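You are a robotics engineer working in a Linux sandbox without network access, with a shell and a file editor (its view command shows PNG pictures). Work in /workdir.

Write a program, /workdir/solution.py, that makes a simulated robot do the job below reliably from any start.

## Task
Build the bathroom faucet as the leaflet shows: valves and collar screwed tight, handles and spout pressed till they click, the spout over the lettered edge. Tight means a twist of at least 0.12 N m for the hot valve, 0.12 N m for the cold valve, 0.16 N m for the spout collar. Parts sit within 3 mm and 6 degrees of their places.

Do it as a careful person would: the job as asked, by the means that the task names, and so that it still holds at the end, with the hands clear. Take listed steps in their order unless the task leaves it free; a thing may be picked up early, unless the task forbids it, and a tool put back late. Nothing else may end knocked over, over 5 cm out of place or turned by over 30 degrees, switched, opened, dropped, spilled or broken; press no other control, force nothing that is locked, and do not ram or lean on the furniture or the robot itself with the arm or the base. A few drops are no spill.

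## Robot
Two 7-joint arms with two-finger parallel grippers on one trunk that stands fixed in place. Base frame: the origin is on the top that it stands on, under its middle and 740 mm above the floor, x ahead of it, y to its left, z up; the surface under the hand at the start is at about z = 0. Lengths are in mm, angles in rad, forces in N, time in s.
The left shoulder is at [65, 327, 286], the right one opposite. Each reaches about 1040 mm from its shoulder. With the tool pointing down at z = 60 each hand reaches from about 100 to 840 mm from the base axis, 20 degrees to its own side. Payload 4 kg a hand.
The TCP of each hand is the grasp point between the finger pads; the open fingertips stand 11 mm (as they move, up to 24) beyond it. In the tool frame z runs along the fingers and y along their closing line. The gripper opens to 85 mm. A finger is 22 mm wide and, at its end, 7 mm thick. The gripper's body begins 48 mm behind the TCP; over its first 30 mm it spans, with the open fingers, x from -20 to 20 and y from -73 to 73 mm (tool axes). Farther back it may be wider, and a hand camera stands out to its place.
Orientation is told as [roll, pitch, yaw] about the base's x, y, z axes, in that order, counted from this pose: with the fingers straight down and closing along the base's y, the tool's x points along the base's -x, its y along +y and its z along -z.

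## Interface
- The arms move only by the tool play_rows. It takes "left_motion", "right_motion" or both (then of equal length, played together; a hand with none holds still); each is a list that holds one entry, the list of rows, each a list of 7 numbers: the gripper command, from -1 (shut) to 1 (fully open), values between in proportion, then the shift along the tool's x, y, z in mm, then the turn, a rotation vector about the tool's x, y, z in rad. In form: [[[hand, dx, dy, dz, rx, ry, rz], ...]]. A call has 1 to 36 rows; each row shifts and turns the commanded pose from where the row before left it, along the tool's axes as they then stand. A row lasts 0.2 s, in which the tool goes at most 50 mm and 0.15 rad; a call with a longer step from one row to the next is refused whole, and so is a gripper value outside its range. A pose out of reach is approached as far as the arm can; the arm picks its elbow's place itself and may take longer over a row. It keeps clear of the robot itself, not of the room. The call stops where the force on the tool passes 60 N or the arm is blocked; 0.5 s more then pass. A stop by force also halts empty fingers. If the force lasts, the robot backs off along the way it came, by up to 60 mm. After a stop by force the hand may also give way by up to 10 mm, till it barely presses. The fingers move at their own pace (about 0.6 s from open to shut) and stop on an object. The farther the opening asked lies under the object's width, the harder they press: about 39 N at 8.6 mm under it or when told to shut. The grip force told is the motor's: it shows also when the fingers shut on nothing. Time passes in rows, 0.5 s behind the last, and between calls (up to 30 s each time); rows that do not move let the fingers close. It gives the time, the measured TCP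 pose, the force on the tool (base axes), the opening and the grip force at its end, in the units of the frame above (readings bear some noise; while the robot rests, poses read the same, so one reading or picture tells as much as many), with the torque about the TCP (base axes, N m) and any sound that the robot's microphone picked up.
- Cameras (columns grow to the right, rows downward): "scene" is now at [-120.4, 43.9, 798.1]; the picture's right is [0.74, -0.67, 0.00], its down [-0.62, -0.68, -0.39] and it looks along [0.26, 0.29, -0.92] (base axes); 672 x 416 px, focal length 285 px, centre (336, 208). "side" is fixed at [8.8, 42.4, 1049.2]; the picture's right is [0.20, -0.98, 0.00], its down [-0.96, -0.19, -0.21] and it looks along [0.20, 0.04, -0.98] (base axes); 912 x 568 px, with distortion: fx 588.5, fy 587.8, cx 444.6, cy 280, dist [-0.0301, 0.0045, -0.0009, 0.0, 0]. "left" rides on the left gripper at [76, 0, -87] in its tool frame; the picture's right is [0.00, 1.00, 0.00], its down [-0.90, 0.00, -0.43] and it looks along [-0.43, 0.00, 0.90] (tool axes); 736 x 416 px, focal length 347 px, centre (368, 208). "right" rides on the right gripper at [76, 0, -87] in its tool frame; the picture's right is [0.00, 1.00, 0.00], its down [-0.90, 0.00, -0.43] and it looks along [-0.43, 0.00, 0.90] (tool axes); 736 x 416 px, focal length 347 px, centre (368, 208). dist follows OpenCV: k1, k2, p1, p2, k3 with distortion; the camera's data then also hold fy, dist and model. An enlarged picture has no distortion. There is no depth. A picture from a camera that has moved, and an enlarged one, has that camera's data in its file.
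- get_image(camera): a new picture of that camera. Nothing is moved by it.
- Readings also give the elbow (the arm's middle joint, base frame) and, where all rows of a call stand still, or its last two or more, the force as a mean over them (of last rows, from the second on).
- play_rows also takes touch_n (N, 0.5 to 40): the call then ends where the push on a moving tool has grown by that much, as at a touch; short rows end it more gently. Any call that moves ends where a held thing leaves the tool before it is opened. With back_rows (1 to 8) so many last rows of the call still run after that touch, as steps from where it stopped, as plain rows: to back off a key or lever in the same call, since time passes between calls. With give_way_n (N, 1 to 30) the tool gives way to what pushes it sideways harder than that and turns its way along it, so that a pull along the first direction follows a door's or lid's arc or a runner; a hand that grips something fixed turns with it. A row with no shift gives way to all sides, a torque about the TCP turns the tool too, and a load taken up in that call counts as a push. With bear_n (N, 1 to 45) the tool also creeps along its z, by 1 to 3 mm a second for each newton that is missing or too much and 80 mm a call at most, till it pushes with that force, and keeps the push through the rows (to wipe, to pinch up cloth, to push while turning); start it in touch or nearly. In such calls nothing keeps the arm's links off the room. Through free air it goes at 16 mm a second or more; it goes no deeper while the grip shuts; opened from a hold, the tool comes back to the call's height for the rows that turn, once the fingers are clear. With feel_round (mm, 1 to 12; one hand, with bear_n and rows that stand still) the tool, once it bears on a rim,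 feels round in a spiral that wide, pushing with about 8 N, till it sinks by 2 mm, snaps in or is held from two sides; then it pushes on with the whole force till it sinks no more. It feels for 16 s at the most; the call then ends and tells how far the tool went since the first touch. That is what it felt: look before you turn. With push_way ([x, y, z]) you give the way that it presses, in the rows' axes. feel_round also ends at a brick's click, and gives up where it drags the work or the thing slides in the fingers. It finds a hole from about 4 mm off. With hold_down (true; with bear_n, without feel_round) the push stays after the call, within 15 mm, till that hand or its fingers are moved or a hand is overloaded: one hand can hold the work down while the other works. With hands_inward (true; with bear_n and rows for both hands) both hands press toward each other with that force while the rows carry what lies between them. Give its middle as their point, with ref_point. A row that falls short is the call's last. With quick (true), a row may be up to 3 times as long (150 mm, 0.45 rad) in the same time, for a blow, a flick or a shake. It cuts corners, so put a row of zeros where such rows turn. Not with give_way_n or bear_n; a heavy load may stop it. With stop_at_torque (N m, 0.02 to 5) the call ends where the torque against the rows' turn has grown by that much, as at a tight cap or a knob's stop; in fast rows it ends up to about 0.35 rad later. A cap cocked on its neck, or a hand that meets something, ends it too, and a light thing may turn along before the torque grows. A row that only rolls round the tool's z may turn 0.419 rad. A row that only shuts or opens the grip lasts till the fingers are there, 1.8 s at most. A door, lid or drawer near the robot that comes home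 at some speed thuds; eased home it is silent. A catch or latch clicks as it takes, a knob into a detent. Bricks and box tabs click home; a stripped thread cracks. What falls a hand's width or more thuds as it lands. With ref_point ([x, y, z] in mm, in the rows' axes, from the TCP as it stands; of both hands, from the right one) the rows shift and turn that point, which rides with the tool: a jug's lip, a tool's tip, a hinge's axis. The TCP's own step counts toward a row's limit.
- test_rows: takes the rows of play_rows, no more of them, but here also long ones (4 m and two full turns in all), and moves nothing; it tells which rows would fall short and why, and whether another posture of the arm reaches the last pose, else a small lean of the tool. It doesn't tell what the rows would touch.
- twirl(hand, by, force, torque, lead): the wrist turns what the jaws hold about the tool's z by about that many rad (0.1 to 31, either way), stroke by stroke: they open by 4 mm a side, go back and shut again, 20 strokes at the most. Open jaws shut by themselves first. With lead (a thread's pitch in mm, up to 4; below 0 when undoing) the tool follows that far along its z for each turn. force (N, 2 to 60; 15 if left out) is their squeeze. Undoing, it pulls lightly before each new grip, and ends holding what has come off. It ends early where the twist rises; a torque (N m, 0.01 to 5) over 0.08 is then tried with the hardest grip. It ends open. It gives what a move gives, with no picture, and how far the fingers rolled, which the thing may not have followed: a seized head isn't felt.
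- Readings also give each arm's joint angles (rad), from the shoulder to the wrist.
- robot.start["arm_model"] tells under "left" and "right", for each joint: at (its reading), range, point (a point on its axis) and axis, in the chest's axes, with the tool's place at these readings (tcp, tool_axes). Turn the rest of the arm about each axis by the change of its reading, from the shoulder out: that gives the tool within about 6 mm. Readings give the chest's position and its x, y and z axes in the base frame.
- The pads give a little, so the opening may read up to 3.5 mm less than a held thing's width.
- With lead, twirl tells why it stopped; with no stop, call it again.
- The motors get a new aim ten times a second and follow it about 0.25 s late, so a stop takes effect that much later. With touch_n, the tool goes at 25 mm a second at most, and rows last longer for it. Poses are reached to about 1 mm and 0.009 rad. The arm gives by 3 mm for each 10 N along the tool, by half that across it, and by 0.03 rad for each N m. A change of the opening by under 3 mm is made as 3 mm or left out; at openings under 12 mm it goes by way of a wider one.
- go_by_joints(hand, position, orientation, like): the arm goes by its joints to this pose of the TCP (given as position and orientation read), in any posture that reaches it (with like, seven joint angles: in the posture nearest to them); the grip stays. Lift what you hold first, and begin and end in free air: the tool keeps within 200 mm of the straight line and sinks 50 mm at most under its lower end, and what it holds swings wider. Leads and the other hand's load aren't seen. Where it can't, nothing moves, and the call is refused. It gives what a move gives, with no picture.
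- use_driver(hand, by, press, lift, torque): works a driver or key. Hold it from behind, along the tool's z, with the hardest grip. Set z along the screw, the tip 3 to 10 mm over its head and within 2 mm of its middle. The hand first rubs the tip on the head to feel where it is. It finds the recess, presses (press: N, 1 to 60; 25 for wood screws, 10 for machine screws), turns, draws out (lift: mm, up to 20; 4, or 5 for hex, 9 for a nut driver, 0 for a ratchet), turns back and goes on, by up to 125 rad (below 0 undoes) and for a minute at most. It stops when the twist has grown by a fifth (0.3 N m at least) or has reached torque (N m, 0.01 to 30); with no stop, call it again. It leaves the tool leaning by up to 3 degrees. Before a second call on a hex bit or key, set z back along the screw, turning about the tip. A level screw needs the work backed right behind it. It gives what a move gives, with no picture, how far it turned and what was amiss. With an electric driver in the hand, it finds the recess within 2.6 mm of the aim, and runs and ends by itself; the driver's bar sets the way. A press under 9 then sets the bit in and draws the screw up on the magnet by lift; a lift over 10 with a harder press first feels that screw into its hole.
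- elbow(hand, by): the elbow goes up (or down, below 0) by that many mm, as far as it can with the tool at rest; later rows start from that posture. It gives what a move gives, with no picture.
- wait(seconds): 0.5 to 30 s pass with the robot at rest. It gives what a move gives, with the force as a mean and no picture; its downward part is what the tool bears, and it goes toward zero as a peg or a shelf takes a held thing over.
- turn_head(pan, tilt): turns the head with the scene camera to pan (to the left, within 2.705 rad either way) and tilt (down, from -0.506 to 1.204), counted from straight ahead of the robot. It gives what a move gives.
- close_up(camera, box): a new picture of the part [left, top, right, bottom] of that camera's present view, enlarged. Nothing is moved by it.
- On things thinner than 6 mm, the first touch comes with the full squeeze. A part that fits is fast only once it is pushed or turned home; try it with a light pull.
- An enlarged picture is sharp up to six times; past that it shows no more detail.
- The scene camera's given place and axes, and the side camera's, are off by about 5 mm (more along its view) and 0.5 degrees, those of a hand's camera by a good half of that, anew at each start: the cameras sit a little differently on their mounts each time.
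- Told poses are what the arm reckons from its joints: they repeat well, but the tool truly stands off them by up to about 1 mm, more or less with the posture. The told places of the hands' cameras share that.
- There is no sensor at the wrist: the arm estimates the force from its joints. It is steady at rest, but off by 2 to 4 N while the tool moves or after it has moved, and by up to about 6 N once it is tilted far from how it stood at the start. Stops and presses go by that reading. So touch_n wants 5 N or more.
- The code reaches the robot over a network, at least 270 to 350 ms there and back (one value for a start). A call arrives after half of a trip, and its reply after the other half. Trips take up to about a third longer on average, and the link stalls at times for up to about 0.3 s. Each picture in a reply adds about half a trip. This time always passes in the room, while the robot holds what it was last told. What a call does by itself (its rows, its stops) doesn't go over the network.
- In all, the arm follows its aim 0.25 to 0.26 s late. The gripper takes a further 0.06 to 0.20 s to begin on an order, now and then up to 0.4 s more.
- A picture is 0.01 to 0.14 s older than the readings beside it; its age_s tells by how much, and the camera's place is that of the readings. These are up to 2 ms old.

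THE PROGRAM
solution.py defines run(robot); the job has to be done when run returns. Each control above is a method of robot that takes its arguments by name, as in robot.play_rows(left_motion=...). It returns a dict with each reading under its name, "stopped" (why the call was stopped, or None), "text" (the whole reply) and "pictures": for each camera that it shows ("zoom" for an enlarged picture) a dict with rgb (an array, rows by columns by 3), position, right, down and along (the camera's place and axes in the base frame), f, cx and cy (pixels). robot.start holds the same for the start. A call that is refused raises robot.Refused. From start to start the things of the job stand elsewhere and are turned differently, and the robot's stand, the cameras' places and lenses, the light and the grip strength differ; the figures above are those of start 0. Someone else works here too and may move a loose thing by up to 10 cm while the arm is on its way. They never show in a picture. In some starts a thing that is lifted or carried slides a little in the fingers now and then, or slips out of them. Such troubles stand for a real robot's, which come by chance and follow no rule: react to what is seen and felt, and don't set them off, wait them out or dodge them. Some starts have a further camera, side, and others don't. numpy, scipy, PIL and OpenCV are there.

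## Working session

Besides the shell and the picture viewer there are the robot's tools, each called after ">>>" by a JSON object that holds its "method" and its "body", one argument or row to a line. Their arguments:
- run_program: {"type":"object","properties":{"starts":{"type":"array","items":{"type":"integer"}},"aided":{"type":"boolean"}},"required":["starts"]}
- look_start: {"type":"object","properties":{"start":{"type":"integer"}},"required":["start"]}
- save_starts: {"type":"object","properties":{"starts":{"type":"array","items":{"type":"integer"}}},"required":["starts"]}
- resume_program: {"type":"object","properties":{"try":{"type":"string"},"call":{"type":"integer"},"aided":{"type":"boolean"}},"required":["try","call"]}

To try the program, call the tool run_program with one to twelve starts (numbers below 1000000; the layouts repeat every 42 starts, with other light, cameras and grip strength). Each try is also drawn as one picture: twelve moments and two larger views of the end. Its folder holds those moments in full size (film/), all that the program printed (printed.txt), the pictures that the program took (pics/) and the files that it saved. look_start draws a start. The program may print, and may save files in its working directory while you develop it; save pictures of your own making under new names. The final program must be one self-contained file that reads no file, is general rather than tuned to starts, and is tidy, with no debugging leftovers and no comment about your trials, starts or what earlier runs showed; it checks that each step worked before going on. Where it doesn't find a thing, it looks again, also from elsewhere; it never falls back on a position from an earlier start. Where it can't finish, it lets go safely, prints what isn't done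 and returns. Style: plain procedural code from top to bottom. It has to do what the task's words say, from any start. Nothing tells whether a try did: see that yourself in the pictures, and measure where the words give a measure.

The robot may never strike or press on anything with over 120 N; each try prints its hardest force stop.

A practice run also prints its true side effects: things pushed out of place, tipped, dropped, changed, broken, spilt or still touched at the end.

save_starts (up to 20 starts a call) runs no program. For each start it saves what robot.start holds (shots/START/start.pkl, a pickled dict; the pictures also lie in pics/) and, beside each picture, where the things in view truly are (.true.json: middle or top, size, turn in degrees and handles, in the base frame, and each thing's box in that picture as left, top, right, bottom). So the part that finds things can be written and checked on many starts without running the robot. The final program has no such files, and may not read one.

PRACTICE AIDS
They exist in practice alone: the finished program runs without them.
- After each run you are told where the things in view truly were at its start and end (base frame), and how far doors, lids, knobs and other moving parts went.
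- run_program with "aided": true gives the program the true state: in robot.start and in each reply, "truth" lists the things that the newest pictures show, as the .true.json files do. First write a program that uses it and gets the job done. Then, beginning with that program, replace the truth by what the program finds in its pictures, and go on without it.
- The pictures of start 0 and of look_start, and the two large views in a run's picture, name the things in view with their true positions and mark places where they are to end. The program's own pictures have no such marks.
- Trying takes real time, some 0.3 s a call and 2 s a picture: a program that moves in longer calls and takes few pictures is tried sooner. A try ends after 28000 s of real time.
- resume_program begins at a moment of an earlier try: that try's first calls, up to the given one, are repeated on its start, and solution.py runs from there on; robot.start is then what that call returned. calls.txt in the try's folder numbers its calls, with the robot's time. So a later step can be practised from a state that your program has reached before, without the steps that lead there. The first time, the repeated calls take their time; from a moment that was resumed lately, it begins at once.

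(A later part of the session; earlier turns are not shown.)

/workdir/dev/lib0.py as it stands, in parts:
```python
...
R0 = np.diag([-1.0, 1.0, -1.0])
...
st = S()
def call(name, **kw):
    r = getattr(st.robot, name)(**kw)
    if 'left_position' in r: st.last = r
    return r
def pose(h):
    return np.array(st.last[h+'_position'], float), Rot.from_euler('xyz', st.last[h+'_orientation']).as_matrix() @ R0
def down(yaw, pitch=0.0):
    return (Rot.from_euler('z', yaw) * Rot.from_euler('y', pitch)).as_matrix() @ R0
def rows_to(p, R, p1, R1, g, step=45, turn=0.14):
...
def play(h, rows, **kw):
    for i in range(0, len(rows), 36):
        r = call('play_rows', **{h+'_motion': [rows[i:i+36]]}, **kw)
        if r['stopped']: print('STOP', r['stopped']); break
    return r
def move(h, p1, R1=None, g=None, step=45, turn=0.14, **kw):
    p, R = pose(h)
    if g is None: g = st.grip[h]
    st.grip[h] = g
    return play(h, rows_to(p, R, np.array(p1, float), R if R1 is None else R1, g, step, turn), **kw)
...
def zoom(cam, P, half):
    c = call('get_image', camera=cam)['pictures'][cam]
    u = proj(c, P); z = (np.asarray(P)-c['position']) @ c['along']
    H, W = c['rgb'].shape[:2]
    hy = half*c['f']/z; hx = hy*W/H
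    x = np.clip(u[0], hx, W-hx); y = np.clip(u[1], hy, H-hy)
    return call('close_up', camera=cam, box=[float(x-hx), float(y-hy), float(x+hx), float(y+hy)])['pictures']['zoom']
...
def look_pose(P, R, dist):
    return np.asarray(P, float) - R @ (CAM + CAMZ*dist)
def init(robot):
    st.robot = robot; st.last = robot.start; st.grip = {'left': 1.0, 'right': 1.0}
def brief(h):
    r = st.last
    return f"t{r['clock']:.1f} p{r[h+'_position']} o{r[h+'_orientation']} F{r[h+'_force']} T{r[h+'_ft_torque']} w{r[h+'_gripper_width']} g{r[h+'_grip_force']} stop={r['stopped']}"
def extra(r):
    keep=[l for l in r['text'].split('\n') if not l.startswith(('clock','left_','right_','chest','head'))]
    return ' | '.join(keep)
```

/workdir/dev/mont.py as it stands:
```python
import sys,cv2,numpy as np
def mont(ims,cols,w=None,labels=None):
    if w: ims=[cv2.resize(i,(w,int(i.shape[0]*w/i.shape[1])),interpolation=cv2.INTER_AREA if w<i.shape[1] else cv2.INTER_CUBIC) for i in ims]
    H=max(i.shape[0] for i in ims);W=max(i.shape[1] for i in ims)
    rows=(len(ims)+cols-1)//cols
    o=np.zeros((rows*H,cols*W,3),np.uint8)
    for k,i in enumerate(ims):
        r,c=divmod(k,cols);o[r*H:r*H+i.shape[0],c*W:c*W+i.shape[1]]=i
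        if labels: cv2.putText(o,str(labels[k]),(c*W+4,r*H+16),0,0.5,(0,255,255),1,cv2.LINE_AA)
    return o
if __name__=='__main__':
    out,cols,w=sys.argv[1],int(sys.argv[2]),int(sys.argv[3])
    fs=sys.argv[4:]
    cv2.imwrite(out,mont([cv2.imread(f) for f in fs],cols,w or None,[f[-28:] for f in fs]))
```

View /workdir/view/a.png

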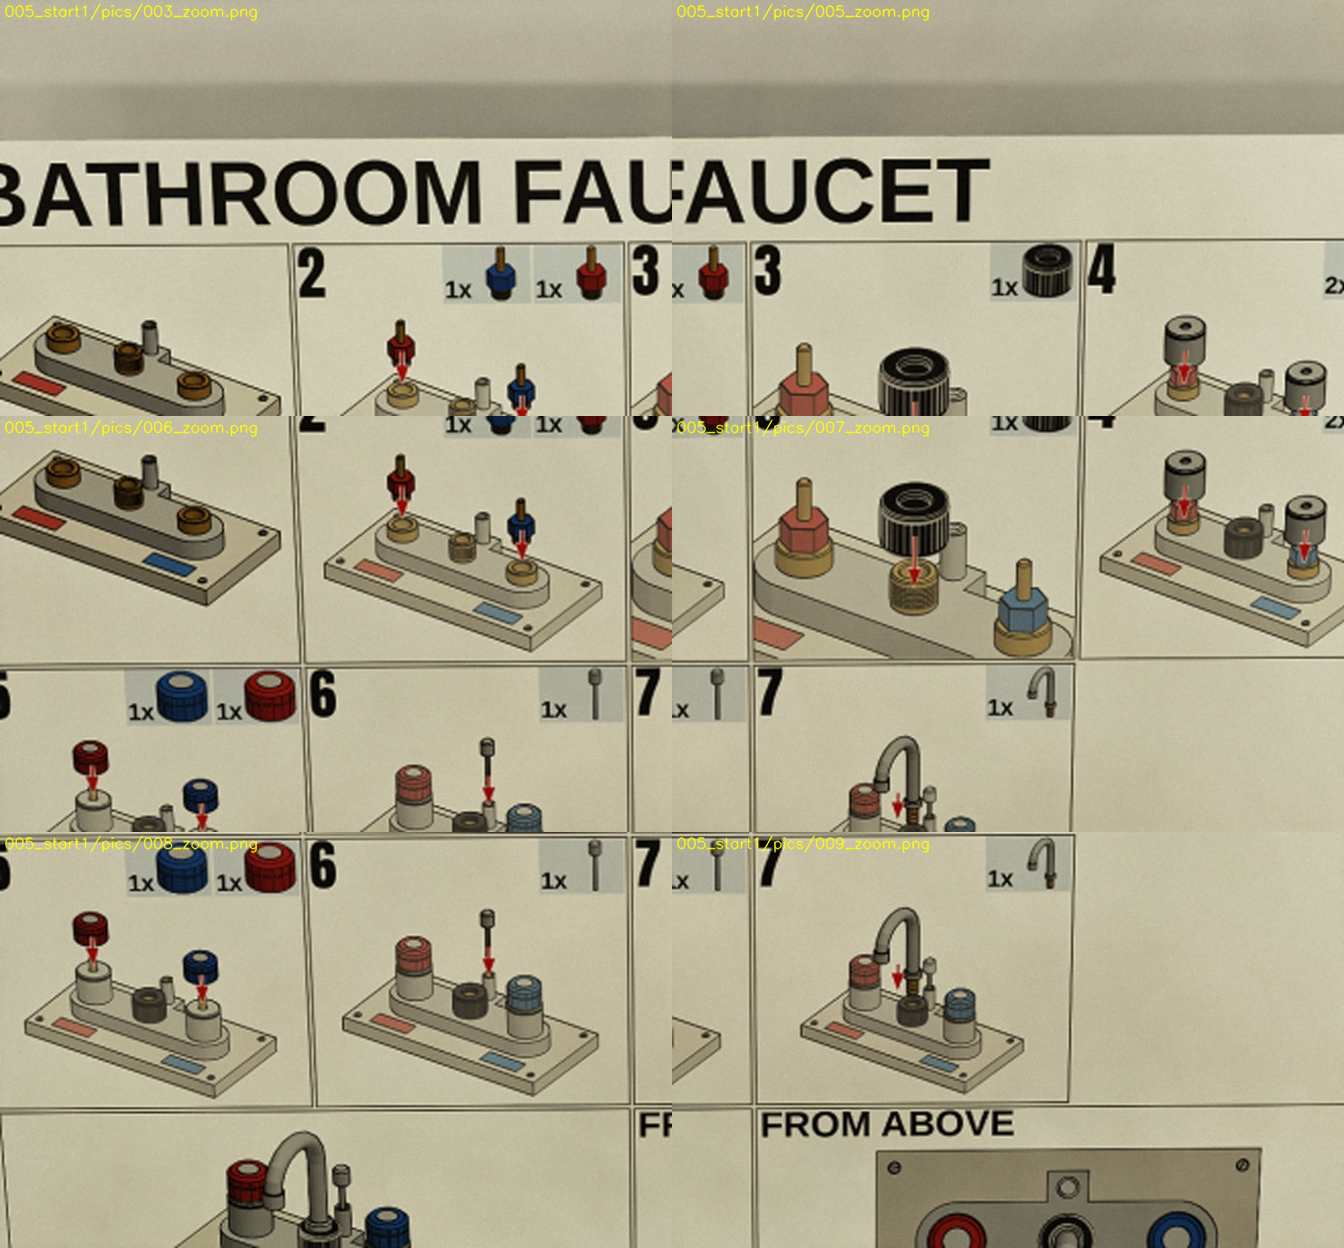

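View /workdir/view/b.png

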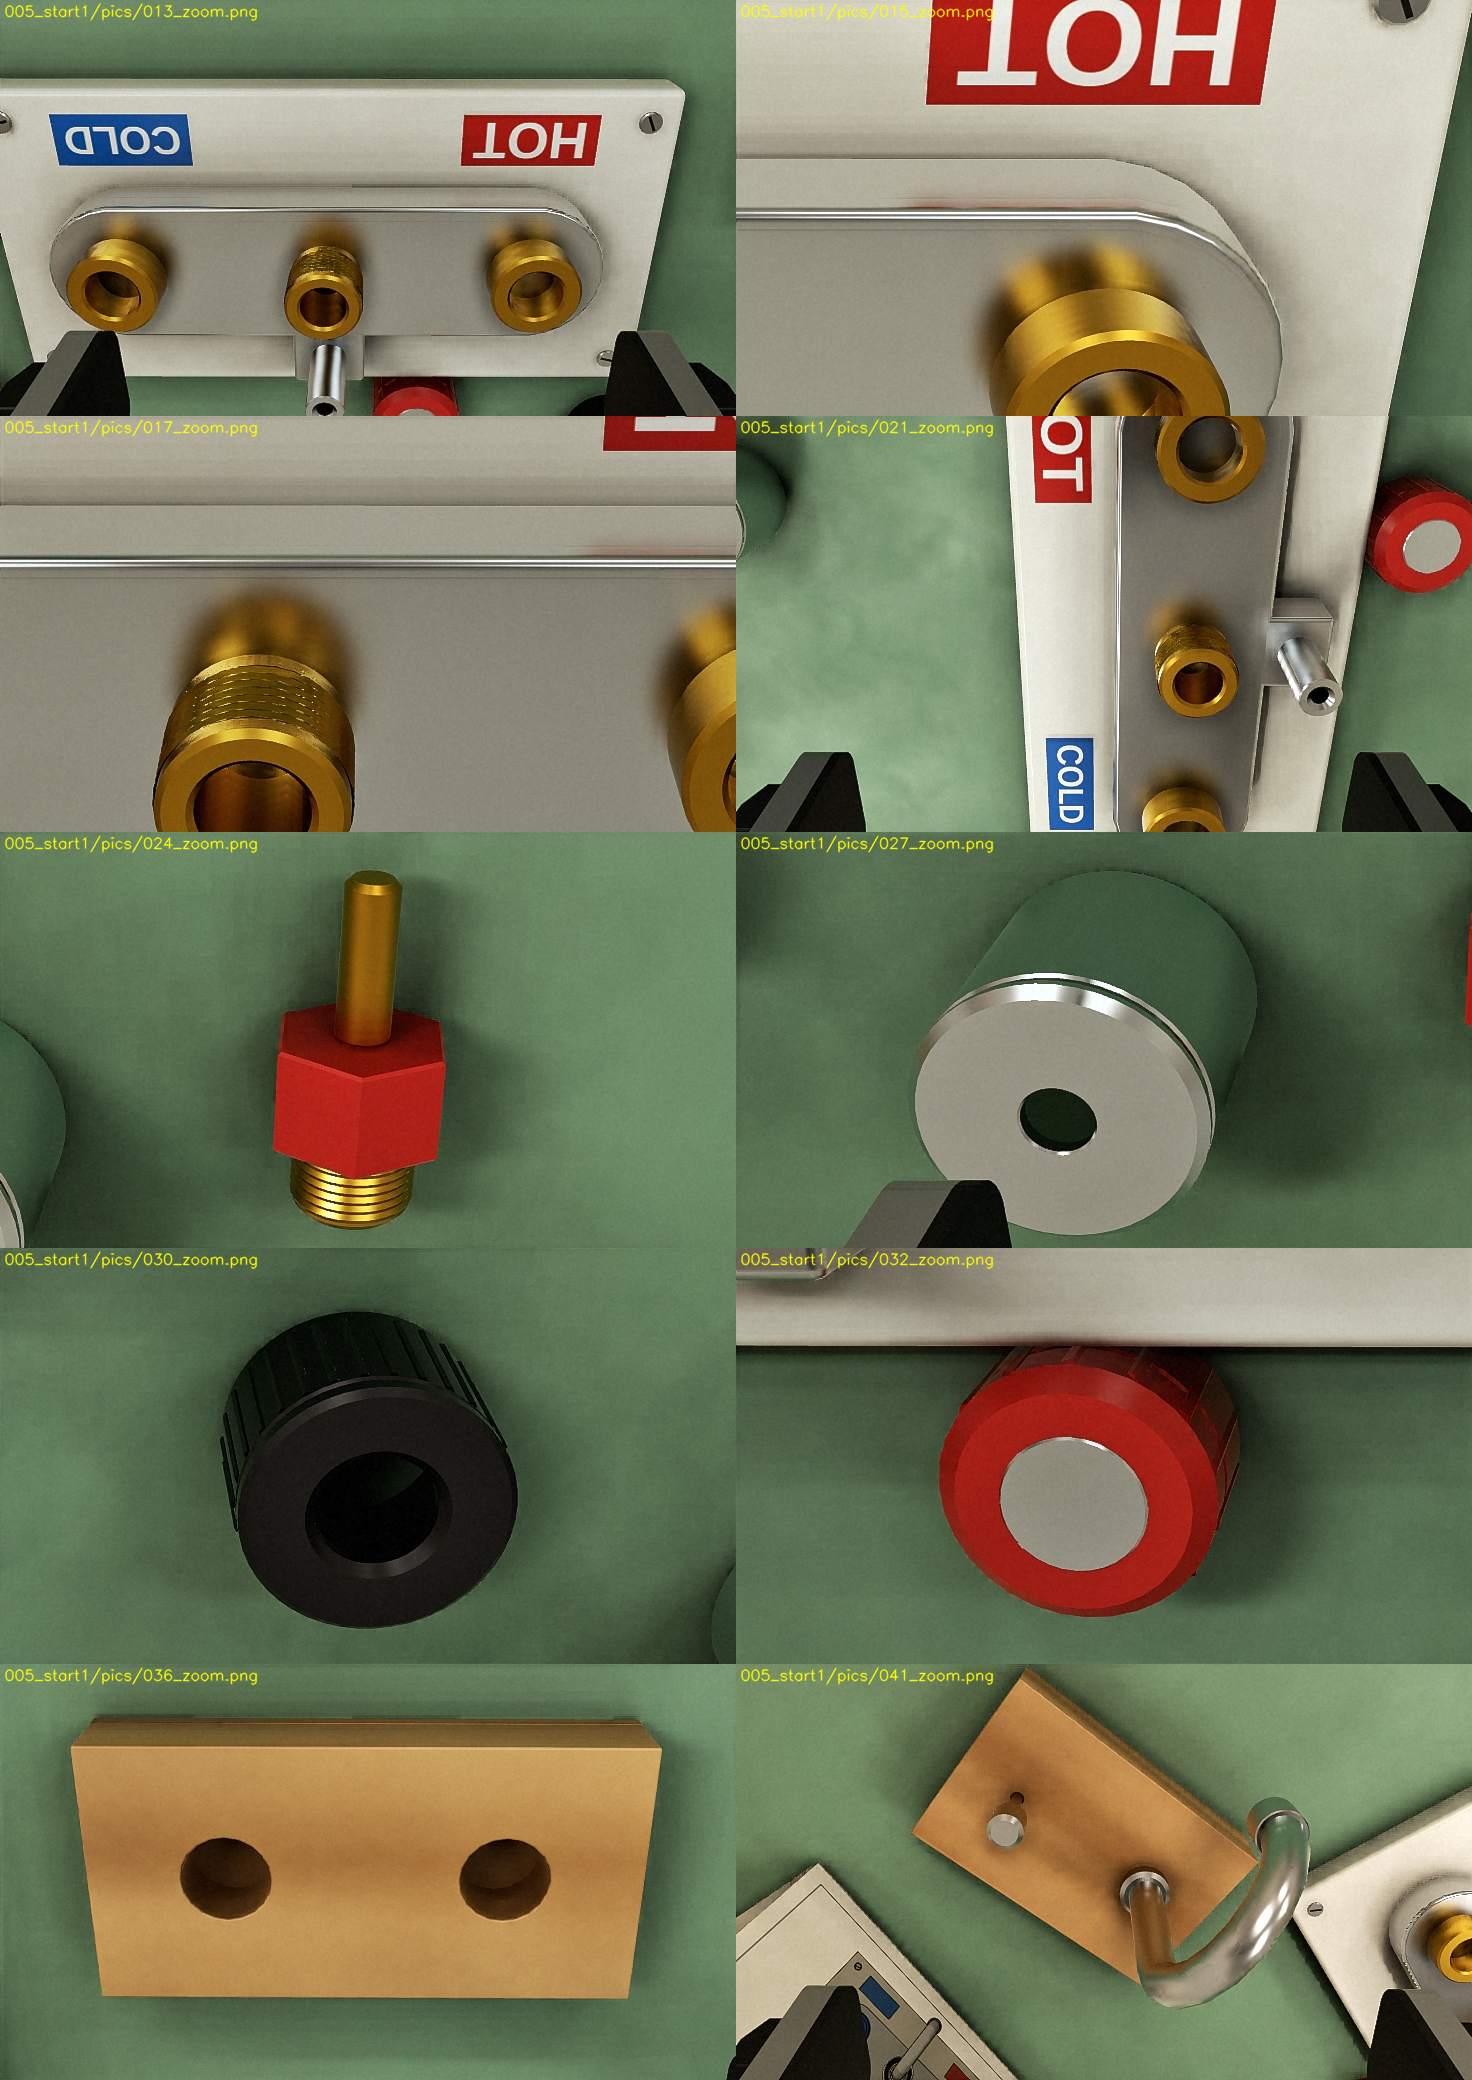

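```bash
cd /workdir
cat dev/lib0.py > solution.py; cat >> solution.py <<'E'
def J(h): return np.array(st.last[h+'_joint angles'])
def fk(h,q):
    m=st.robot.start['arm_model'][h]
    R=np.eye(3);t=np.zeros(3)
    for a,p,w,qq in zip(m['at'],m['point'],m['axis'],q):
        w=np.array(w)/np.linalg.norm(w);p=np.array(p)
        Q=Rot.from_rotvec(w*(qq-a)).as_matrix()
        t=t+R@(p-Q@p);R=R@Q
    return R@m['tcp']+t+np.array([0,0,285.8]), R@np.array(m['tool_axes']).T
def show(h,tag):
    p,R=fk(h,J(h)); P,RR=pose(h)
    print(tag,brief(h),'q',J(h).tolist(),'el',st.last[h+'_elbow'],'fkerr',(p-P).round(1),Rot.from_matrix(R.T@RR).as_rotvec().round(3),extra(st.last))
def test(h,p1,R1):
    p,R=pose(h)
    r=st.robot.test_rows(**{h+'_motion':[rows_to(p,R,np.array(p1,float),R1,1,step=100,turn=.3)]})
    print('TEST',p1,{k:v for k,v in r.items() if k not in('text','pictures') and not k.startswith(('left','right','chest','head'))},extra(r))
def run(robot):
    init(robot)
    h='left'
    show(h,'start')
    test(h,[300,300,150],down(0))
    test(h,[200,330,150],down(0))
    test(h,[60,100,30],down(0))
    test(h,[60,100,30],down(3.0))
    test(h,[300,300,150],down(-2.0))
    test(h,[300,300,150],down(2.0))
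    test(h,[300,-200,300],down(0))
    test(h,[300,300,-50],down(0))
    move(h,[330,330,200],down(0)); show(h,'m1')
    move(h,[330,330,200],down(0)); show(h,'m1b')
    move(h,[330,330,200],down(0)); show(h,'m1c')
    move(h,[200,560,200],down(0)); show(h,'m2')
    move(h,[330,330,200],down(0)); show(h,'m3')
    move(h,[200,100,200],down(0)); show(h,'m4')
    move(h,[330,330,200],down(0)); show(h,'m5')
    r=call('elbow',hand=h,by=-60); show(h,'elb')
    move(h,[380,330,200],down(0)); show(h,'m6')
    for q in ([0,0.2,0,1.9,0,1.0,1.5],[0.3,0.3,0.5,1.8,-0.2,1.1,-1.5],[-0.5,0.3,0.5,1.8,-0.2,1.1,-2.5]):
        p,R=fk(h,q)
        o=Rot.from_matrix(R@R0).as_euler('xyz')
        print('want',q,p.round(1),o.round(3))
        try:
            call('go_by_joints',hand=h,position=p.tolist(),orientation=o.tolist(),like=q); show(h,'gbj')
        except robot.Refused as e: print('refused',e)
    call('get_image',camera='scene')
E
```

```text
(no output)
```

>>> {"method": "run_program", "body": {
  "starts": [1]
}}

```text
start 1: the program ran to its end; ended at 40 s after 21 calls; force stops 0; side effects: none; picture: runs/006_start1/film.png
truly, at the start (base frame, mm): valve cover middle [129.0, 128.0, 19.0], turned 120.0 degrees; valve cover middle [443.0, 292.0, 19.0], turned -29.0 degrees; plug rod middle [446.0, -174.0, 41.0], turned -70.0 degrees; hot valve middle [426.0, 358.0, 12.0], turned -94.0 degrees; hot faucet handle middle [386.0, 117.0, 13.0], turned -105.0 degrees; cold valve middle [150.0, 286.0, 12.0], turned -23.0 degrees; cold faucet handle middle [150.0, -107.0, 13.0], turned -143.0 degrees; spout collar middle [410.0, 211.0, 13.0], turned 176.0 degrees; faucet spout middle [387.0, -115.0, 80.0], turned -70.0 degrees; spout block middle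 [433.0, -136.0, 17.0], turned -70.0 degrees; valve block middle [262.0, 315.0, 10.0], turned -90.0 degrees; leaflet middle [657.0, 17.0, 133.0], turned -89.0 degrees
truly, at the end (base frame, mm): valve cover middle [129.0, 128.0, 19.0], turned 120.0 degrees; valve cover middle [443.0, 292.0, 19.0], turned -29.0 degrees; plug rod middle [446.0, -174.0, 41.0], turned -70.0 degrees; hot valve middle [426.0, 358.0, 12.0], turned -94.0 degrees; hot faucet handle middle [386.0, 117.0, 13.0], turned -105.0 degrees; cold valve middle [150.0, 286.0, 12.0], turned -23.0 degrees; cold faucet handle middle [150.0, -107.0, 13.0], turned -143.0 degrees; spout collar middle [410.0, 211.0, 13.0], turned 176.0 degrees; faucet spout middle [387.0, -115.0, 80.0], turned -70.0 degrees; spout block middle [433.0, -136.0, 17.0], turned -70.0 degrees; valve block middle [262.0, 315.0, 10.0], turned -90.0 degrees; leaflet middle [657.0, 17.0, 133.0], turned -89.0 degrees
02] left joints allow a turn about the tool's z of: [0.524, -6.283]
m3 t13.1 p[331.3, 328.8, 199.6] o[0.009, 0.007, 0.0] F[-0.2, 1.2, 0.4] T[-0.31, 0.15, 0.05] w85.3 g0.1 stop=None q [-1.141, 0.548, -1.606, 2.152, 0.625, 1.112, 2.358] el [138.1, 529.3, 648.0] fkerr [-0.2 -0.   0. ] [ 0.    -0.    -0.003] left joints allow a turn about the tool's z of: [1.571, -6.109]
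m4 t15.3 p[200.6, 100.9, 202.0] o[-0.004, -0.002, 0.004] F[-0.2, 0.5, -0.6] T[-0.18, 0.08, -0.09] w85.3 g0.0 stop=None q [-0.152, 0.276, -1.374, 2.162, 0.337, 0.946, 1.724] el [166.0, 356.9, 691.6] fkerr [ 0.1 -0.6  0.1] [-0.001  0.001 -0.001] left joints allow a turn about the tool's z of: [2.618, -5.061]
m5 t17.6 p[329.9, 329.9, 198.2] o[-0.01, 0.0, 0.002] F[-2.1, -0.5, -2.5] T[-0.17, -0.56, -0.15] w85.3 g0.1 stop=None q [-1.159, 0.621, -1.67, 2.162, 0.679, 1.145, 2.286] el [145.0, 554.9, 631.8] fkerr [0.8 0.2 0.3] [-0.     0.001  0.002] left joints allow a turn about the tool's z of: [1.571, -6.109]
elb t19.3 p[330.4, 329.4, 198.5] o[-0.009, 0.0, 0.002] F[0.0, 1.4, -0.6] T[-0.47, -0.17, -0.01] w85.3 g0.1 stop=None q [-1.075, 0.841, -1.829, 2.162, 0.827, 1.349, 2.039] el [195.1, 608.9, 571.1] fkerr [0.3 0.2 0.4] [ 0.002  0.001 -0.001] 
m6 t20.6 p[380.2, 330.4, 199.7] o[0.0, 0.003, -0.007] F[1.3, -1.0, 0.0] T[-0.02, 0.16, -0.12] w85.3 g0.0 stop=None q [-0.972, 0.874, -1.721, 2.026, 0.878, 1.395, 2.107] el [229.0, 601.0, 560.9] fkerr [-0.1  0.6  0. ] [ 0.003 -0.001 -0.002] left joints allow a turn about the tool's z of: [1.396, -6.109]
want [0, 0.2, 0, 1.9, 0, 1.0, 1.5] [427.8 328.6 230.3] [-0.042  0.003  1.642]
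gbj t26.0 p[428.4, 328.4, 230.2] o[-0.04, 0.002, 1.641] F[0.8, -0.2, -1.4] T[-0.01, 0.18, -0.03] w85.3 g0.1 stop=None q [0.003, 0.201, 0.002, 1.899, 0.0, 1.002, 1.499] el [144.1, 334.8, 698.1] fkerr [-0.8 -0.2 -0. ] [ 0. -0.  0.] 
want [0.3, 0.3, 0.5, 1.8, -0.2, 1.1, -1.5] [450.6 350.6 229.1] [-0.016 -0.035 -1.366]
gbj t35.6 p[450.4, 350.7, 229.1] o[-0.017, -0.037, -1.368] F[-1.2, -0.1, -0.5] T[-0.18, -0.25, -0.01] w85.3 g0.1 stop=None q [0.302, 0.302, 0.504, 1.799, -0.204, 1.103, -1.494] el [183.9, 298.0, 686.8] fkerr [-0.  -0.6 -0.3] [-0.002  0.    -0.001] 
want [-0.5, 0.3, 0.5, 1.8, -0.2, 1.1, -2.5] [317.3 624.5 229.1] [-0.038 -0.006  0.434]
gbj t39.6 p[317.1, 625.3, 229.0] o[-0.042, -0.007, 0.436] F[1.5, -0.9, -0.9] T[0.14, 0.16, -0.03] w85.3 g0.1 stop=None q [-0.48, 0.305, 0.532, 1.798, -0.215, 1.105, -2.485] el [172.0, 395.1, 686.0] fkerr [ 0.4 -0.1  0.2] [ 0.    -0.001 -0.   ]
```

```bash
cd /workdir; head -c 5000 $(ls -d runs/* | tail -1)/printed.txt
```

```text
start t0.0 p[341.0, 158.9, 360.2] o[0.0, 0.002, 0.0] F[0.0, 0.0, 0.0] T[0.0, 0.0, 0.0] w85.3 g0.1 stop=None q [0.204, 0.054, -0.36, 1.637, 0.019, 1.456, 2.576] el [80.9, 332.0, 706.0] fkerr [-0.3 -0.1 -0.1] [ 0.001  0.    -0.   ] 
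TEST [300, 300, 150] {'stopped': None, 'every row is in reach': ''} every row is in reach
TEST [200, 330, 150] {'stopped': None} left hand would fall short: row 4 (row 4: joint 4, 7 at its end (1 is at the shoulder); short by 24.0 mm and 0.0 rad; no clear posture reaches the last pose from here; it does with the tool turned by [-0.192, 0.192, 0.0] rad about the base axes)
TEST [60, 100, 30] {'stopped': None, 'every row is in reach': ''} every row is in reach
TEST [60, 100, 30] {'stopped': None, 'every row is in reach': ''} every row is in reach
TEST [300, 300, 150] {'stopped': None} left hand would fall short: row 7 (row 7: joint 6, 7 at its end (1 is at the shoulder); short by 9.0 mm and 0.07 rad; another posture of the arm reaches the last pose)
TEST [300, 300, 150] {'stopped': None, 'every row is in reach': ''} every row is in reach
TEST [300, -200, 300] {'stopped': None} left hand would fall short: row 4 (row 4: the arm would meet the other arm; short by 54.0 mm and 0.0 rad; no clear posture reaches the last pose from here; it does with the tool turned by [-0.262, 0.0, 0.0] rad about the base axes)
TEST [300, 300, -50] {'stopped': None, 'every row is in reach': ''} every row is in reach
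m1 t5.7 p[329.8, 330.0, 199.8] o[-0.002, 0.002, 0.0] F[-0.1, -2.0, -1.1] T[0.06, -0.06, 0.13] w85.3 g0.0 stop=None q [-0.62, 0.096, -0.656, 2.169, 0.073, 0.899, 3.063] el [86.2, 356.8, 705.0] fkerr [ 0.4 -0.2  0.2] [ 0.001  0.001 -0.001] left joints allow a turn about the tool's z of: [0.0, -6.109]
m1b t6.8 p[329.9, 329.8, 200.1] o[0.0, 0.002, 0.0] F[-0.2, -1.9, -1.3] T[0.06, -0.07, 0.12] w85.3 g0.1 stop=None q [-0.618, 0.094, -0.654, 2.169, 0.073, 0.901, 3.063] el [85.1, 356.0, 704.8] fkerr [-0.2  0.2  0.3] [ 0.     0.    -0.001] left joints allow a turn about the tool's z of: [0.0, -6.109]
m1c t7.9 p[330.7, 329.9, 200.2] o[0.0, -0.007, 0.0] F[0.2, -1.5, -1.4] T[0.1, -0.1, 0.08] w85.3 g0.0 stop=None q [-0.62, 0.089, -0.654, 2.173, 0.072, 0.89, 3.065] el [84.1, 355.2, 705.1] fkerr [0.7 0.4 0.3] [ 0.002  0.002 -0.   ] left joints allow a turn about the tool's z of: [0.0, -6.109]
m2 t11.0 p[198.6, 561.1, 200.9] o[0.003, -0.004, -0.002] F[0.4, 1.0, 0.5] T[-0.29, 0.0, -0.12] w85.3 g0.0 stop=None q [-2.049, 0.955, -1.923, 2.164, 0.881, 1.478, 2.946] el [-108.9, 625.0, 534.0] fkerr [ 0.4 -0.   0.1] [-0.    -0.     0.002] left joints allow a turn about the tool's z of: [0.524, -6.283]
m3 t13.1 p[331.3, 328.8, 199.6] o[0.009, 0.007, 0.0] F[-0.2, 1.2, 0.4] T[-0.31, 0.15, 0.05] w85.3 g0.1 stop=None q [-1.141, 0.548, -1.606, 2.152, 0.625, 1.112, 2.358] el [138.1, 529.3, 648.0] fkerr [-0.2 -0.   0. ] [ 0.    -0.    -0.003] left joints allow a turn about the tool's z of: [1.571, -6.109]
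m4 t15.3 p[200.6, 100.9, 202.0] o[-0.004, -0.002, 0.004] F[-0.2, 0.5, -0.6] T[-0.18, 0.08, -0.09] w85.3 g0.0 stop=None q [-0.152, 0.276, -1.374, 2.162, 0.337, 0.946, 1.724] el [166.0, 356.9, 691.6] fkerr [ 0.1 -0.6  0.1] [-0.001  0.001 -0.001] left joints allow a turn about the tool's z of: [2.618, -5.061]
m5 t17.6 p[329.9, 329.9, 198.2] o[-0.01, 0.0, 0.002] F[-2.1, -0.5, -2.5] T[-0.17, -0.56, -0.15] w85.3 g0.1 stop=None q [-1.159, 0.621, -1.67, 2.162, 0.679, 1.145, 2.286] el [145.0, 554.9, 631.8] fkerr [0.8 0.2 0.3] [-0.     0.001  0.002] left joints allow a turn about the tool's z of: [1.571, -6.109]
elb t19.3 p[330.4, 329.4, 198.5] o[-0.009, 0.0, 0.002] F[0.0, 1.4, -0.6] T[-0.47, -0.17, -0.01] w85.3 g0.1 stop=None q [-1.075, 0.841, -1.829, 2.162, 0.827, 1.349, 2.039] el [195.1, 608.9, 571.1] fkerr [0.3 0.2 0.4] [ 0.002  0.001 -0.001] 
m6 t20.6 p[380.2, 330.4, 199.7] o[0.0, 0.003, -0.007] F[1.3, -1.0, 0.0] T[-0.02, 0.16, -0.12] w85.3 g0.0 stop=None q [-0.972, 0.874, -1.721, 2.026, 0.878, 1.395, 2.107] el [229.0, 601.0, 560.9] fkerr [-0.1  0.6  0. ] [ 0.003 -0.001 -0.002] left joints allow a turn about the tool's z of: [1.396, -6.109]
want [0, 0.2, 0, 1.9, 0, 1.0, 1.5] [427.8 328.6 230.3] [-0.042  0.003  1.642]
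gbj t26.0 p[428.4, 328.4, 230.2] o[-0.04, 0.002, 1.641] F[0.8, -0.2, -1.4] T[-0.01, 0.18, -0.03] w85.3 g0.1 stop=None q [0.003, 0.201, 0.002, 1.899, 0.0, 1.002, 1.499] el [144.1, 334.8, 698.1] fkerr [-0.8 -0.2 -0. ] [ 0. -0.  0.] 
want [0.3, 0.3, 0.5, 1.8, -0.2, 1.1, -1.5] [450.6 350.6 229.1] [-0.016 -0.035 -1.366]
gbj t35.6 p[450.4, 350.7, 229.1] o[-0.017, -0.037, -1.368] F[-1.2, -0.1, -0.5] T[-0.18, -0.25, -0.01] w85.3 g0.1 stop=None q [0.302, 0.302, 0.504, 1.799, -0.204, 1.103, -1.494] el [183.9, 298.0, 686.8] fkerr [-0.  -0.6 -0.3] [-0.002  0.    -0.001] 
want [-0.5, 0.3, 0.5, 1.8, -0.2, 1.1, -2.5] [317.3 624.5 229.1] [-0.038 -0.006  0.434]
gbj t39.6 p[317.1, 625.3, 229.0] o[-0.042, -0.007, 0.436] F[1.5, -0.9, -0.9] T[0.14, 0.16, -0.03] w85.3 g0.1 stop=None q [-0.48, 0.305, 0.532, 1.798, -0.215, 1.105, -2.485] el
```

```bash
cd /workdir
cat dev/lib0.py > solution.py; cat >> solution.py <<'E'
import pickle
D=[]
def snap(h,P,half,tag):
    c=zoom(h,P,half); D.append(dict(h=h,tag=tag,pose=pose(h),q=st.last[h+'_joint angles'],pic=c))
def run(robot):
    init(robot)
    h='left'
    move(h,[330,100,200],down(0))
    p0,R=pose(h)
    def step(d,n=1,tag=''):
        play(h,[[1,*d]]+[[1,0,0,0,0,0,0]]*(n-1)); p,R=pose(h); print(tag,(p-p0).round(1),st.last[h+'_orientation'],st.last[h+'_force'])
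    for i in range(3): step([0,0,0,0,0,0],tag='zero')
    for i in range(6): step([0.3,0,0,0,0,0],tag='x+.3')
    for i in range(6): step([-0.3,0,0,0,0,0],tag='x-.3')
    for i in range(4): step([0,0.5,0,0,0,0],tag='y+.5')
    for i in range(4): step([0,-0.5,0,0,0,0],tag='y-.5')
    for i in range(3): step([0,0,10,0,0,0],tag='z+10')
    for i in range(3): step([0,0,-10,0,0,0],tag='z-10')
    for i in range(3): step([0,0,0,0,0.004,0],tag='ry')
    for i in range(3): step([0,0,0,0,-0.004,0],tag='-ry')
    C=np.array([285,95,40.])
    for yaw,pitch,dist in [(0,0,260),(0,-0.3,230),(0.7,0,260),(1.57,0,300),(2.3,0,280),(2.9,0,240),(1.57,-0.4,300),(0.5,0.3,260),(-0.7,0,260),(0,0,170)]:
        R=down(yaw,pitch)
        move(h,look_pose(C,R,dist)+R@np.array([-15,0,0]),R)
        print(brief(h))
        snap(h,C+R@np.array([10,0,0]),dist*0.33,'plate')
        for dy in (-60,0,60): snap(h,[285,95+dy,55],dist*0.12,'port')
    move(h,[340,420,250],down(0))
    h='right'
    for yaw,pitch,dist in [(0,0,260),(0.7,0,260),(1.57,0,300),(-0.7,0,260),(-1.57,0,260)]:
        R=down(yaw,pitch)
        move(h,look_pose(C,R,dist)+R@np.array([-15,0,0]),R)
        snap(h,C+R@np.array([10,0,0]),dist*0.33,'plate')
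    C=np.array([420,-136,70.])
    for yaw,pitch,dist in [(-1.57,0,340),(-1.2,-0.5,340),(0,0,340),(0.35,-0.4,340),(1.0,0,340),(1.9,-0.5,340),(1.9,-0.8,340)]:
        R=down(yaw,pitch)
        move(h,look_pose(C,R,dist)+R@np.array([-15,0,0]),R)
        snap(h,C,100,'spout')
    pickle.dump(D,open('geo.pkl','wb'))
E
```

```text
(no output)
```

>>> {"method": "run_program", "body": {
  "starts": [1]
}}

```text
start 1: the program ran to its end; ended at 150 s after 163 calls; force stops 0; side effects: none; picture: runs/007_start1/film.png
truly, at the start (base frame, mm): valve cover middle [129.0, 128.0, 19.0], turned 120.0 degrees; valve cover middle [443.0, 292.0, 19.0], turned -29.0 degrees; plug rod middle [446.0, -174.0, 41.0], turned -70.0 degrees; hot valve middle [426.0, 358.0, 12.0], turned -94.0 degrees; hot faucet handle middle [386.0, 117.0, 13.0], turned -105.0 degrees; cold valve middle [150.0, 286.0, 12.0], turned -23.0 degrees; cold faucet handle middle [150.0, -107.0, 13.0], turned -143.0 degrees; spout collar middle [410.0, 211.0, 13.0], turned 176.0 degrees; faucet spout middle [387.0, -115.0, 80.0], turned -70.0 degrees; spout block middle [433.0, -136.0, 17.0], turned -70.0 degrees; valve block middle [262.0, 315.0, 10.0], turned -90.0 degrees; leaflet middle [657.0, 17.0, 133.0], turned -89.0 degrees
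truly, at the end (base frame, mm): valve cover middle [129.0, 128.0, 19.0], turned 120.0 degrees; valve cover middle [443.0, 292.0, 19.0], turned -29.0 degrees; plug rod middle [446.0, -174.0, 41.0], turned -70.0 degrees; hot valve middle [426.0, 358.0, 12.0], turned -94.0 degrees; hot faucet handle middle [386.0, 117.0, 13.0], turned -105.0 degrees; cold valve middle [150.0, 286.0, 12.0], turned -23.0 degrees; cold faucet handle middle [150.0, -107.0, 13.0], turned -143.0 degrees; spout collar middle [410.0, 211.0, 13.0], turned 176.0 degrees; faucet spout middle [387.0, -115.0, 80.0], turned -70.0 degrees; spout block middle [433.0, -136.0, 17.0], turned -70.0 degrees; valve block middle [262.0, 315.0, 10.0], turned -90.0 degrees; leaflet middle [657.0, 17.0, 133.0], turned -89.0 degrees
 0.8, -0.7]
x-.3 [-0.8  0.3  0.6] [0.002, 0.002, 0.0] [-0.3, 0.7, -0.7]
x-.3 [0.2 0.2 0.7] [0.002, 0.002, 0.0] [-0.7, 0.9, -1.8]
x-.3 [0.2 0.2 0.7] [0.002, 0.002, 0.0] [-0.6, 0.8, -1.9]
x-.3 [0.2 0.2 0.7] [0.002, 0.002, 0.0] [-0.6, 0.8, -1.7]
y+.5 [0.2 0.2 0.7] [0.002, 0.002, 0.0] [-0.7, 1.0, -1.7]
y+.5 [1.1 1.3 0.6] [0.002, 0.002, 0.0] [-0.9, 1.8, -1.3]
y+.5 [1.1 1.2 0.6] [0.002, 0.002, 0.0] [-1.2, 1.7, -1.3]
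y+.5 [1.2 2.3 0.6] [0.0, 0.002, 0.0] [-0.6, 1.8, -1.8]
y-.5 [1.1 2.2 0.6] [0.002, 0.002, 0.0] [-0.5, 1.8, -1.8]
y-.5 [1.2 1.3 0.5] [0.002, 0.002, 0.0] [-0.3, 1.6, -2.3]
y-.5 [1.2 1.3 0.5] [0.002, 0.002, 0.0] [-0.4, 1.4, -2.4]
y-.5 [1.1 0.3 0.5] [0.002, 0.002, 0.0] [0.0, 1.1, -1.5]
z+10 [ 0.5  0.1 -9.1] [0.002, 0.002, 0.0] [0.1, 1.7, -0.4]
z+10 [  0.4   0.3 -19.5] [0.002, 0.002, 0.0] [0.8, 0.5, -0.2]
z+10 [  0.6   0.5 -30.1] [0.002, 0.002, 0.0] [-0.5, -0.4, -1.6]
z-10 [  0.4  -0.1 -19.3] [0.0, 0.0, -0.002] [0.7, -0.8, -0.4]
z-10 [ 0.7  0.2 -9.8] [0.0, 0.0, 0.0] [0.3, -0.8, -2.0]
z-10 [0.7 0.2 1.2] [0.0, 0.0, 0.0] [0.9, -0.2, -1.7]
ry [0.3 0.1 0.5] [0.002, 0.002, 0.0] [0.7, -0.3, -2.2]
ry [0.3 0.2 0.4] [0.0, 0.011, 0.0] [0.7, 0.5, -1.3]
ry [0.4 0.1 0.5] [0.0, 0.011, 0.0] [0.8, 0.4, -1.3]
-ry [0.4 0.1 0.5] [0.0, 0.011, 0.0] [0.7, 0.3, -1.3]
-ry [0.4 0.1 0.5] [0.002, 0.0, 0.0] [1.7, -1.1, -1.1]
-ry [0.3 0.1 0.4] [0.002, 0.001, 0.0] [1.8, -1.2, -1.4]
t40.3 p[264.6, 94.9, 188.1] o[0.002, -0.004, -0.002] F[-0.8, 0.9, -0.6] T[-0.19, -0.22, -0.17] w85.3 g0.0 stop=None
t46.3 p[241.4, 95.0, 152.6] o[-0.005, -0.299, 0.005] F[1.2, -2.0, 0.0] T[0.07, 0.21, 0.09] w85.3 g0.0 stop=None
t52.7 p[269.9, 81.2, 187.6] o[-0.003, 0.0, 0.698] F[1.5, 0.5, -0.6] T[-0.25, 0.27, -0.12] w85.3 g0.1 stop=None
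t59.3 p[284.4, 57.3, 224.3] o[0.0, -0.007, 1.569] F[0.2, -1.3, -0.2] T[0.08, -0.03, 0.07] w85.3 g0.0 stop=None
t65.7 p[304.4, 72.2, 205.3] o[0.005, -0.002, 2.304] F[1.4, 2.6, -1.6] T[-0.33, 0.2, -0.12] w85.3 g0.1 stop=None
t72.0 p[297.6, 92.7, 169.0] o[0.002, 0.003, 2.899] F[-1.1, 1.0, -1.4] T[-0.23, -0.1, 0.09] w85.3 g0.1 stop=None
t79.1 p[284.4, -11.5, 195.1] o[-0.002, -0.4, 1.568] F[-0.4, 0.0, -0.6] T[0.02, -0.04, -0.3] w85.3 g0.1 stop=None
t86.2 p[305.5, 106.3, 187.6] o[-0.005, 0.298, 0.501] F[-0.4, -1.3, -0.4] T[0.05, -0.09, -0.01] w85.3 g0.1 stop=None
t93.4 p[269.2, 107.5, 187.9] o[0.001, 0.005, -0.708] F[0.1, 0.6, -1.5] T[-0.21, -0.08, -0.08] w85.3 g0.0 stop=None
t99.8 p[302.7, 96.2, 106.2] o[0.0, 0.002, 0.005] F[1.8, 1.2, 0.8] T[-0.2, 0.07, -0.07] w85.3 g0.0 stop=None
```

```bash
cd /workdir; d=$(ls -d runs/* | tail -1); head -36 $d/printed.txt; ls $d
```

```text
zero [0.1 0.4 0.8] [0.002, 0.0, 0.0] [-0.3, 2.0, -1.6]
zero [0.1 0.4 0.7] [0.002, 0.002, 0.0] [-0.3, 2.0, -1.7]
zero [0.1 0.4 0.8] [0.002, 0.002, 0.0] [-0.3, 1.9, -1.6]
x+.3 [0.1 0.4 0.8] [0.002, 0.002, 0.0] [-0.3, 2.0, -1.3]
x+.3 [0.1 0.4 0.8] [0.002, 0.002, 0.0] [-0.4, 1.8, -1.6]
x+.3 [0.1 0.4 0.8] [0.002, 0.002, 0.0] [-0.3, 1.9, -1.7]
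x+.3 [-0.9  0.3  0.5] [0.002, 0.002, 0.0] [-0.2, 0.9, -0.7]
x+.3 [-0.8  0.3  0.5] [0.002, 0.002, 0.0] [-0.4, 0.9, -0.7]
x+.3 [-0.8  0.3  0.5] [0.002, 0.002, 0.0] [-0.4, 0.8, -0.7]
x-.3 [-0.8  0.3  0.5] [0.002, 0.002, 0.0] [-0.3, 0.6, -0.7]
x-.3 [-0.8  0.3  0.6] [0.002, 0.002, 0.0] [-0.4, 0.8, -0.7]
x-.3 [-0.8  0.3  0.6] [0.002, 0.002, 0.0] [-0.3, 0.7, -0.7]
x-.3 [0.2 0.2 0.7] [0.002, 0.002, 0.0] [-0.7, 0.9, -1.8]
x-.3 [0.2 0.2 0.7] [0.002, 0.002, 0.0] [-0.6, 0.8, -1.9]
x-.3 [0.2 0.2 0.7] [0.002, 0.002, 0.0] [-0.6, 0.8, -1.7]
y+.5 [0.2 0.2 0.7] [0.002, 0.002, 0.0] [-0.7, 1.0, -1.7]
y+.5 [1.1 1.3 0.6] [0.002, 0.002, 0.0] [-0.9, 1.8, -1.3]
y+.5 [1.1 1.2 0.6] [0.002, 0.002, 0.0] [-1.2, 1.7, -1.3]
y+.5 [1.2 2.3 0.6] [0.0, 0.002, 0.0] [-0.6, 1.8, -1.8]
y-.5 [1.1 2.2 0.6] [0.002, 0.002, 0.0] [-0.5, 1.8, -1.8]
y-.5 [1.2 1.3 0.5] [0.002, 0.002, 0.0] [-0.3, 1.6, -2.3]
y-.5 [1.2 1.3 0.5] [0.002, 0.002, 0.0] [-0.4, 1.4, -2.4]
y-.5 [1.1 0.3 0.5] [0.002, 0.002, 0.0] [0.0, 1.1, -1.5]
z+10 [ 0.5  0.1 -9.1] [0.002, 0.002, 0.0] [0.1, 1.7, -0.4]
z+10 [  0.4   0.3 -19.5] [0.002, 0.002, 0.0] [0.8, 0.5, -0.2]
z+10 [  0.6   0.5 -30.1] [0.002, 0.002, 0.0] [-0.5, -0.4, -1.6]
z-10 [  0.4  -0.1 -19.3] [0.0, 0.0, -0.002] [0.7, -0.8, -0.4]
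z-10 [ 0.7  0.2 -9.8] [0.0, 0.0, 0.0] [0.3, -0.8, -2.0]
z-10 [0.7 0.2 1.2] [0.0, 0.0, 0.0] [0.9, -0.2, -1.7]
ry [0.3 0.1 0.5] [0.002, 0.002, 0.0] [0.7, -0.3, -2.2]
ry [0.3 0.2 0.4] [0.0, 0.011, 0.0] [0.7, 0.5, -1.3]
ry [0.4 0.1 0.5] [0.0, 0.011, 0.0] [0.8, 0.4, -1.3]
-ry [0.4 0.1 0.5] [0.0, 0.011, 0.0] [0.7, 0.3, -1.3]
-ry [0.4 0.1 0.5] [0.002, 0.0, 0.0] [1.7, -1.1, -1.1]
-ry [0.3 0.1 0.4] [0.002, 0.001, 0.0] [1.8, -1.2, -1.4]
t40.3 p[264.6, 94.9, 188.1] o[0.002, -0.004, -0.002] F[-0.8, 0.9, -0.6] T[-0.19, -0.22, -0.17] w85.3 g0.0 stop=None
calls.txt
film
film.png
geo.pkl
pics
printed.txt
solution.py
```

```bash
cd /workdir; cp runs/007_start1/geo.pkl dev/geo1.pkl
python3 - <<'E'
import pickle,cv2,sys
sys.path.insert(0,'dev')
from mont import mont
D=pickle.load(open('dev/geo1.pkl','rb'))
ids=[i for i,d in enumerate(D) if d['tag']=='plate']
print(ids,[i for i,d in enumerate(D) if d['tag']=='spout'])
sel=[0,4,12,20,24,28,6,26]
cv2.imwrite('view/a.png',mont([D[i]['pic']['rgb'][...,::-1] for i in sel],2,None,sel))
sel=[45,46,48,49,50,51]
cv2.imwrite('view/b.png',mont([D[i]['pic']['rgb'][...,::-1] for i in sel],2,None,sel))
print({k:v for k,v in D[0]['pic'].items() if k!='rgb'})
E
```

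```text
[0, 4, 8, 12, 16, 20, 24, 28, 32, 36, 40, 41, 42, 43, 44] [45, 46, 47, 48, 49, 50, 51]
{'position': array([189. ,  94. , 274.7]), 'right': array([0.0014, 1.    , 0.0022]), 'down': array([ 0.9032, -0.0022,  0.4294]), 'along': array([ 0.4294,  0.0014, -0.9032]), 'f': 603.5, 'cx': 366.8, 'cy': 264.5, 'age_s': 0.037}
```

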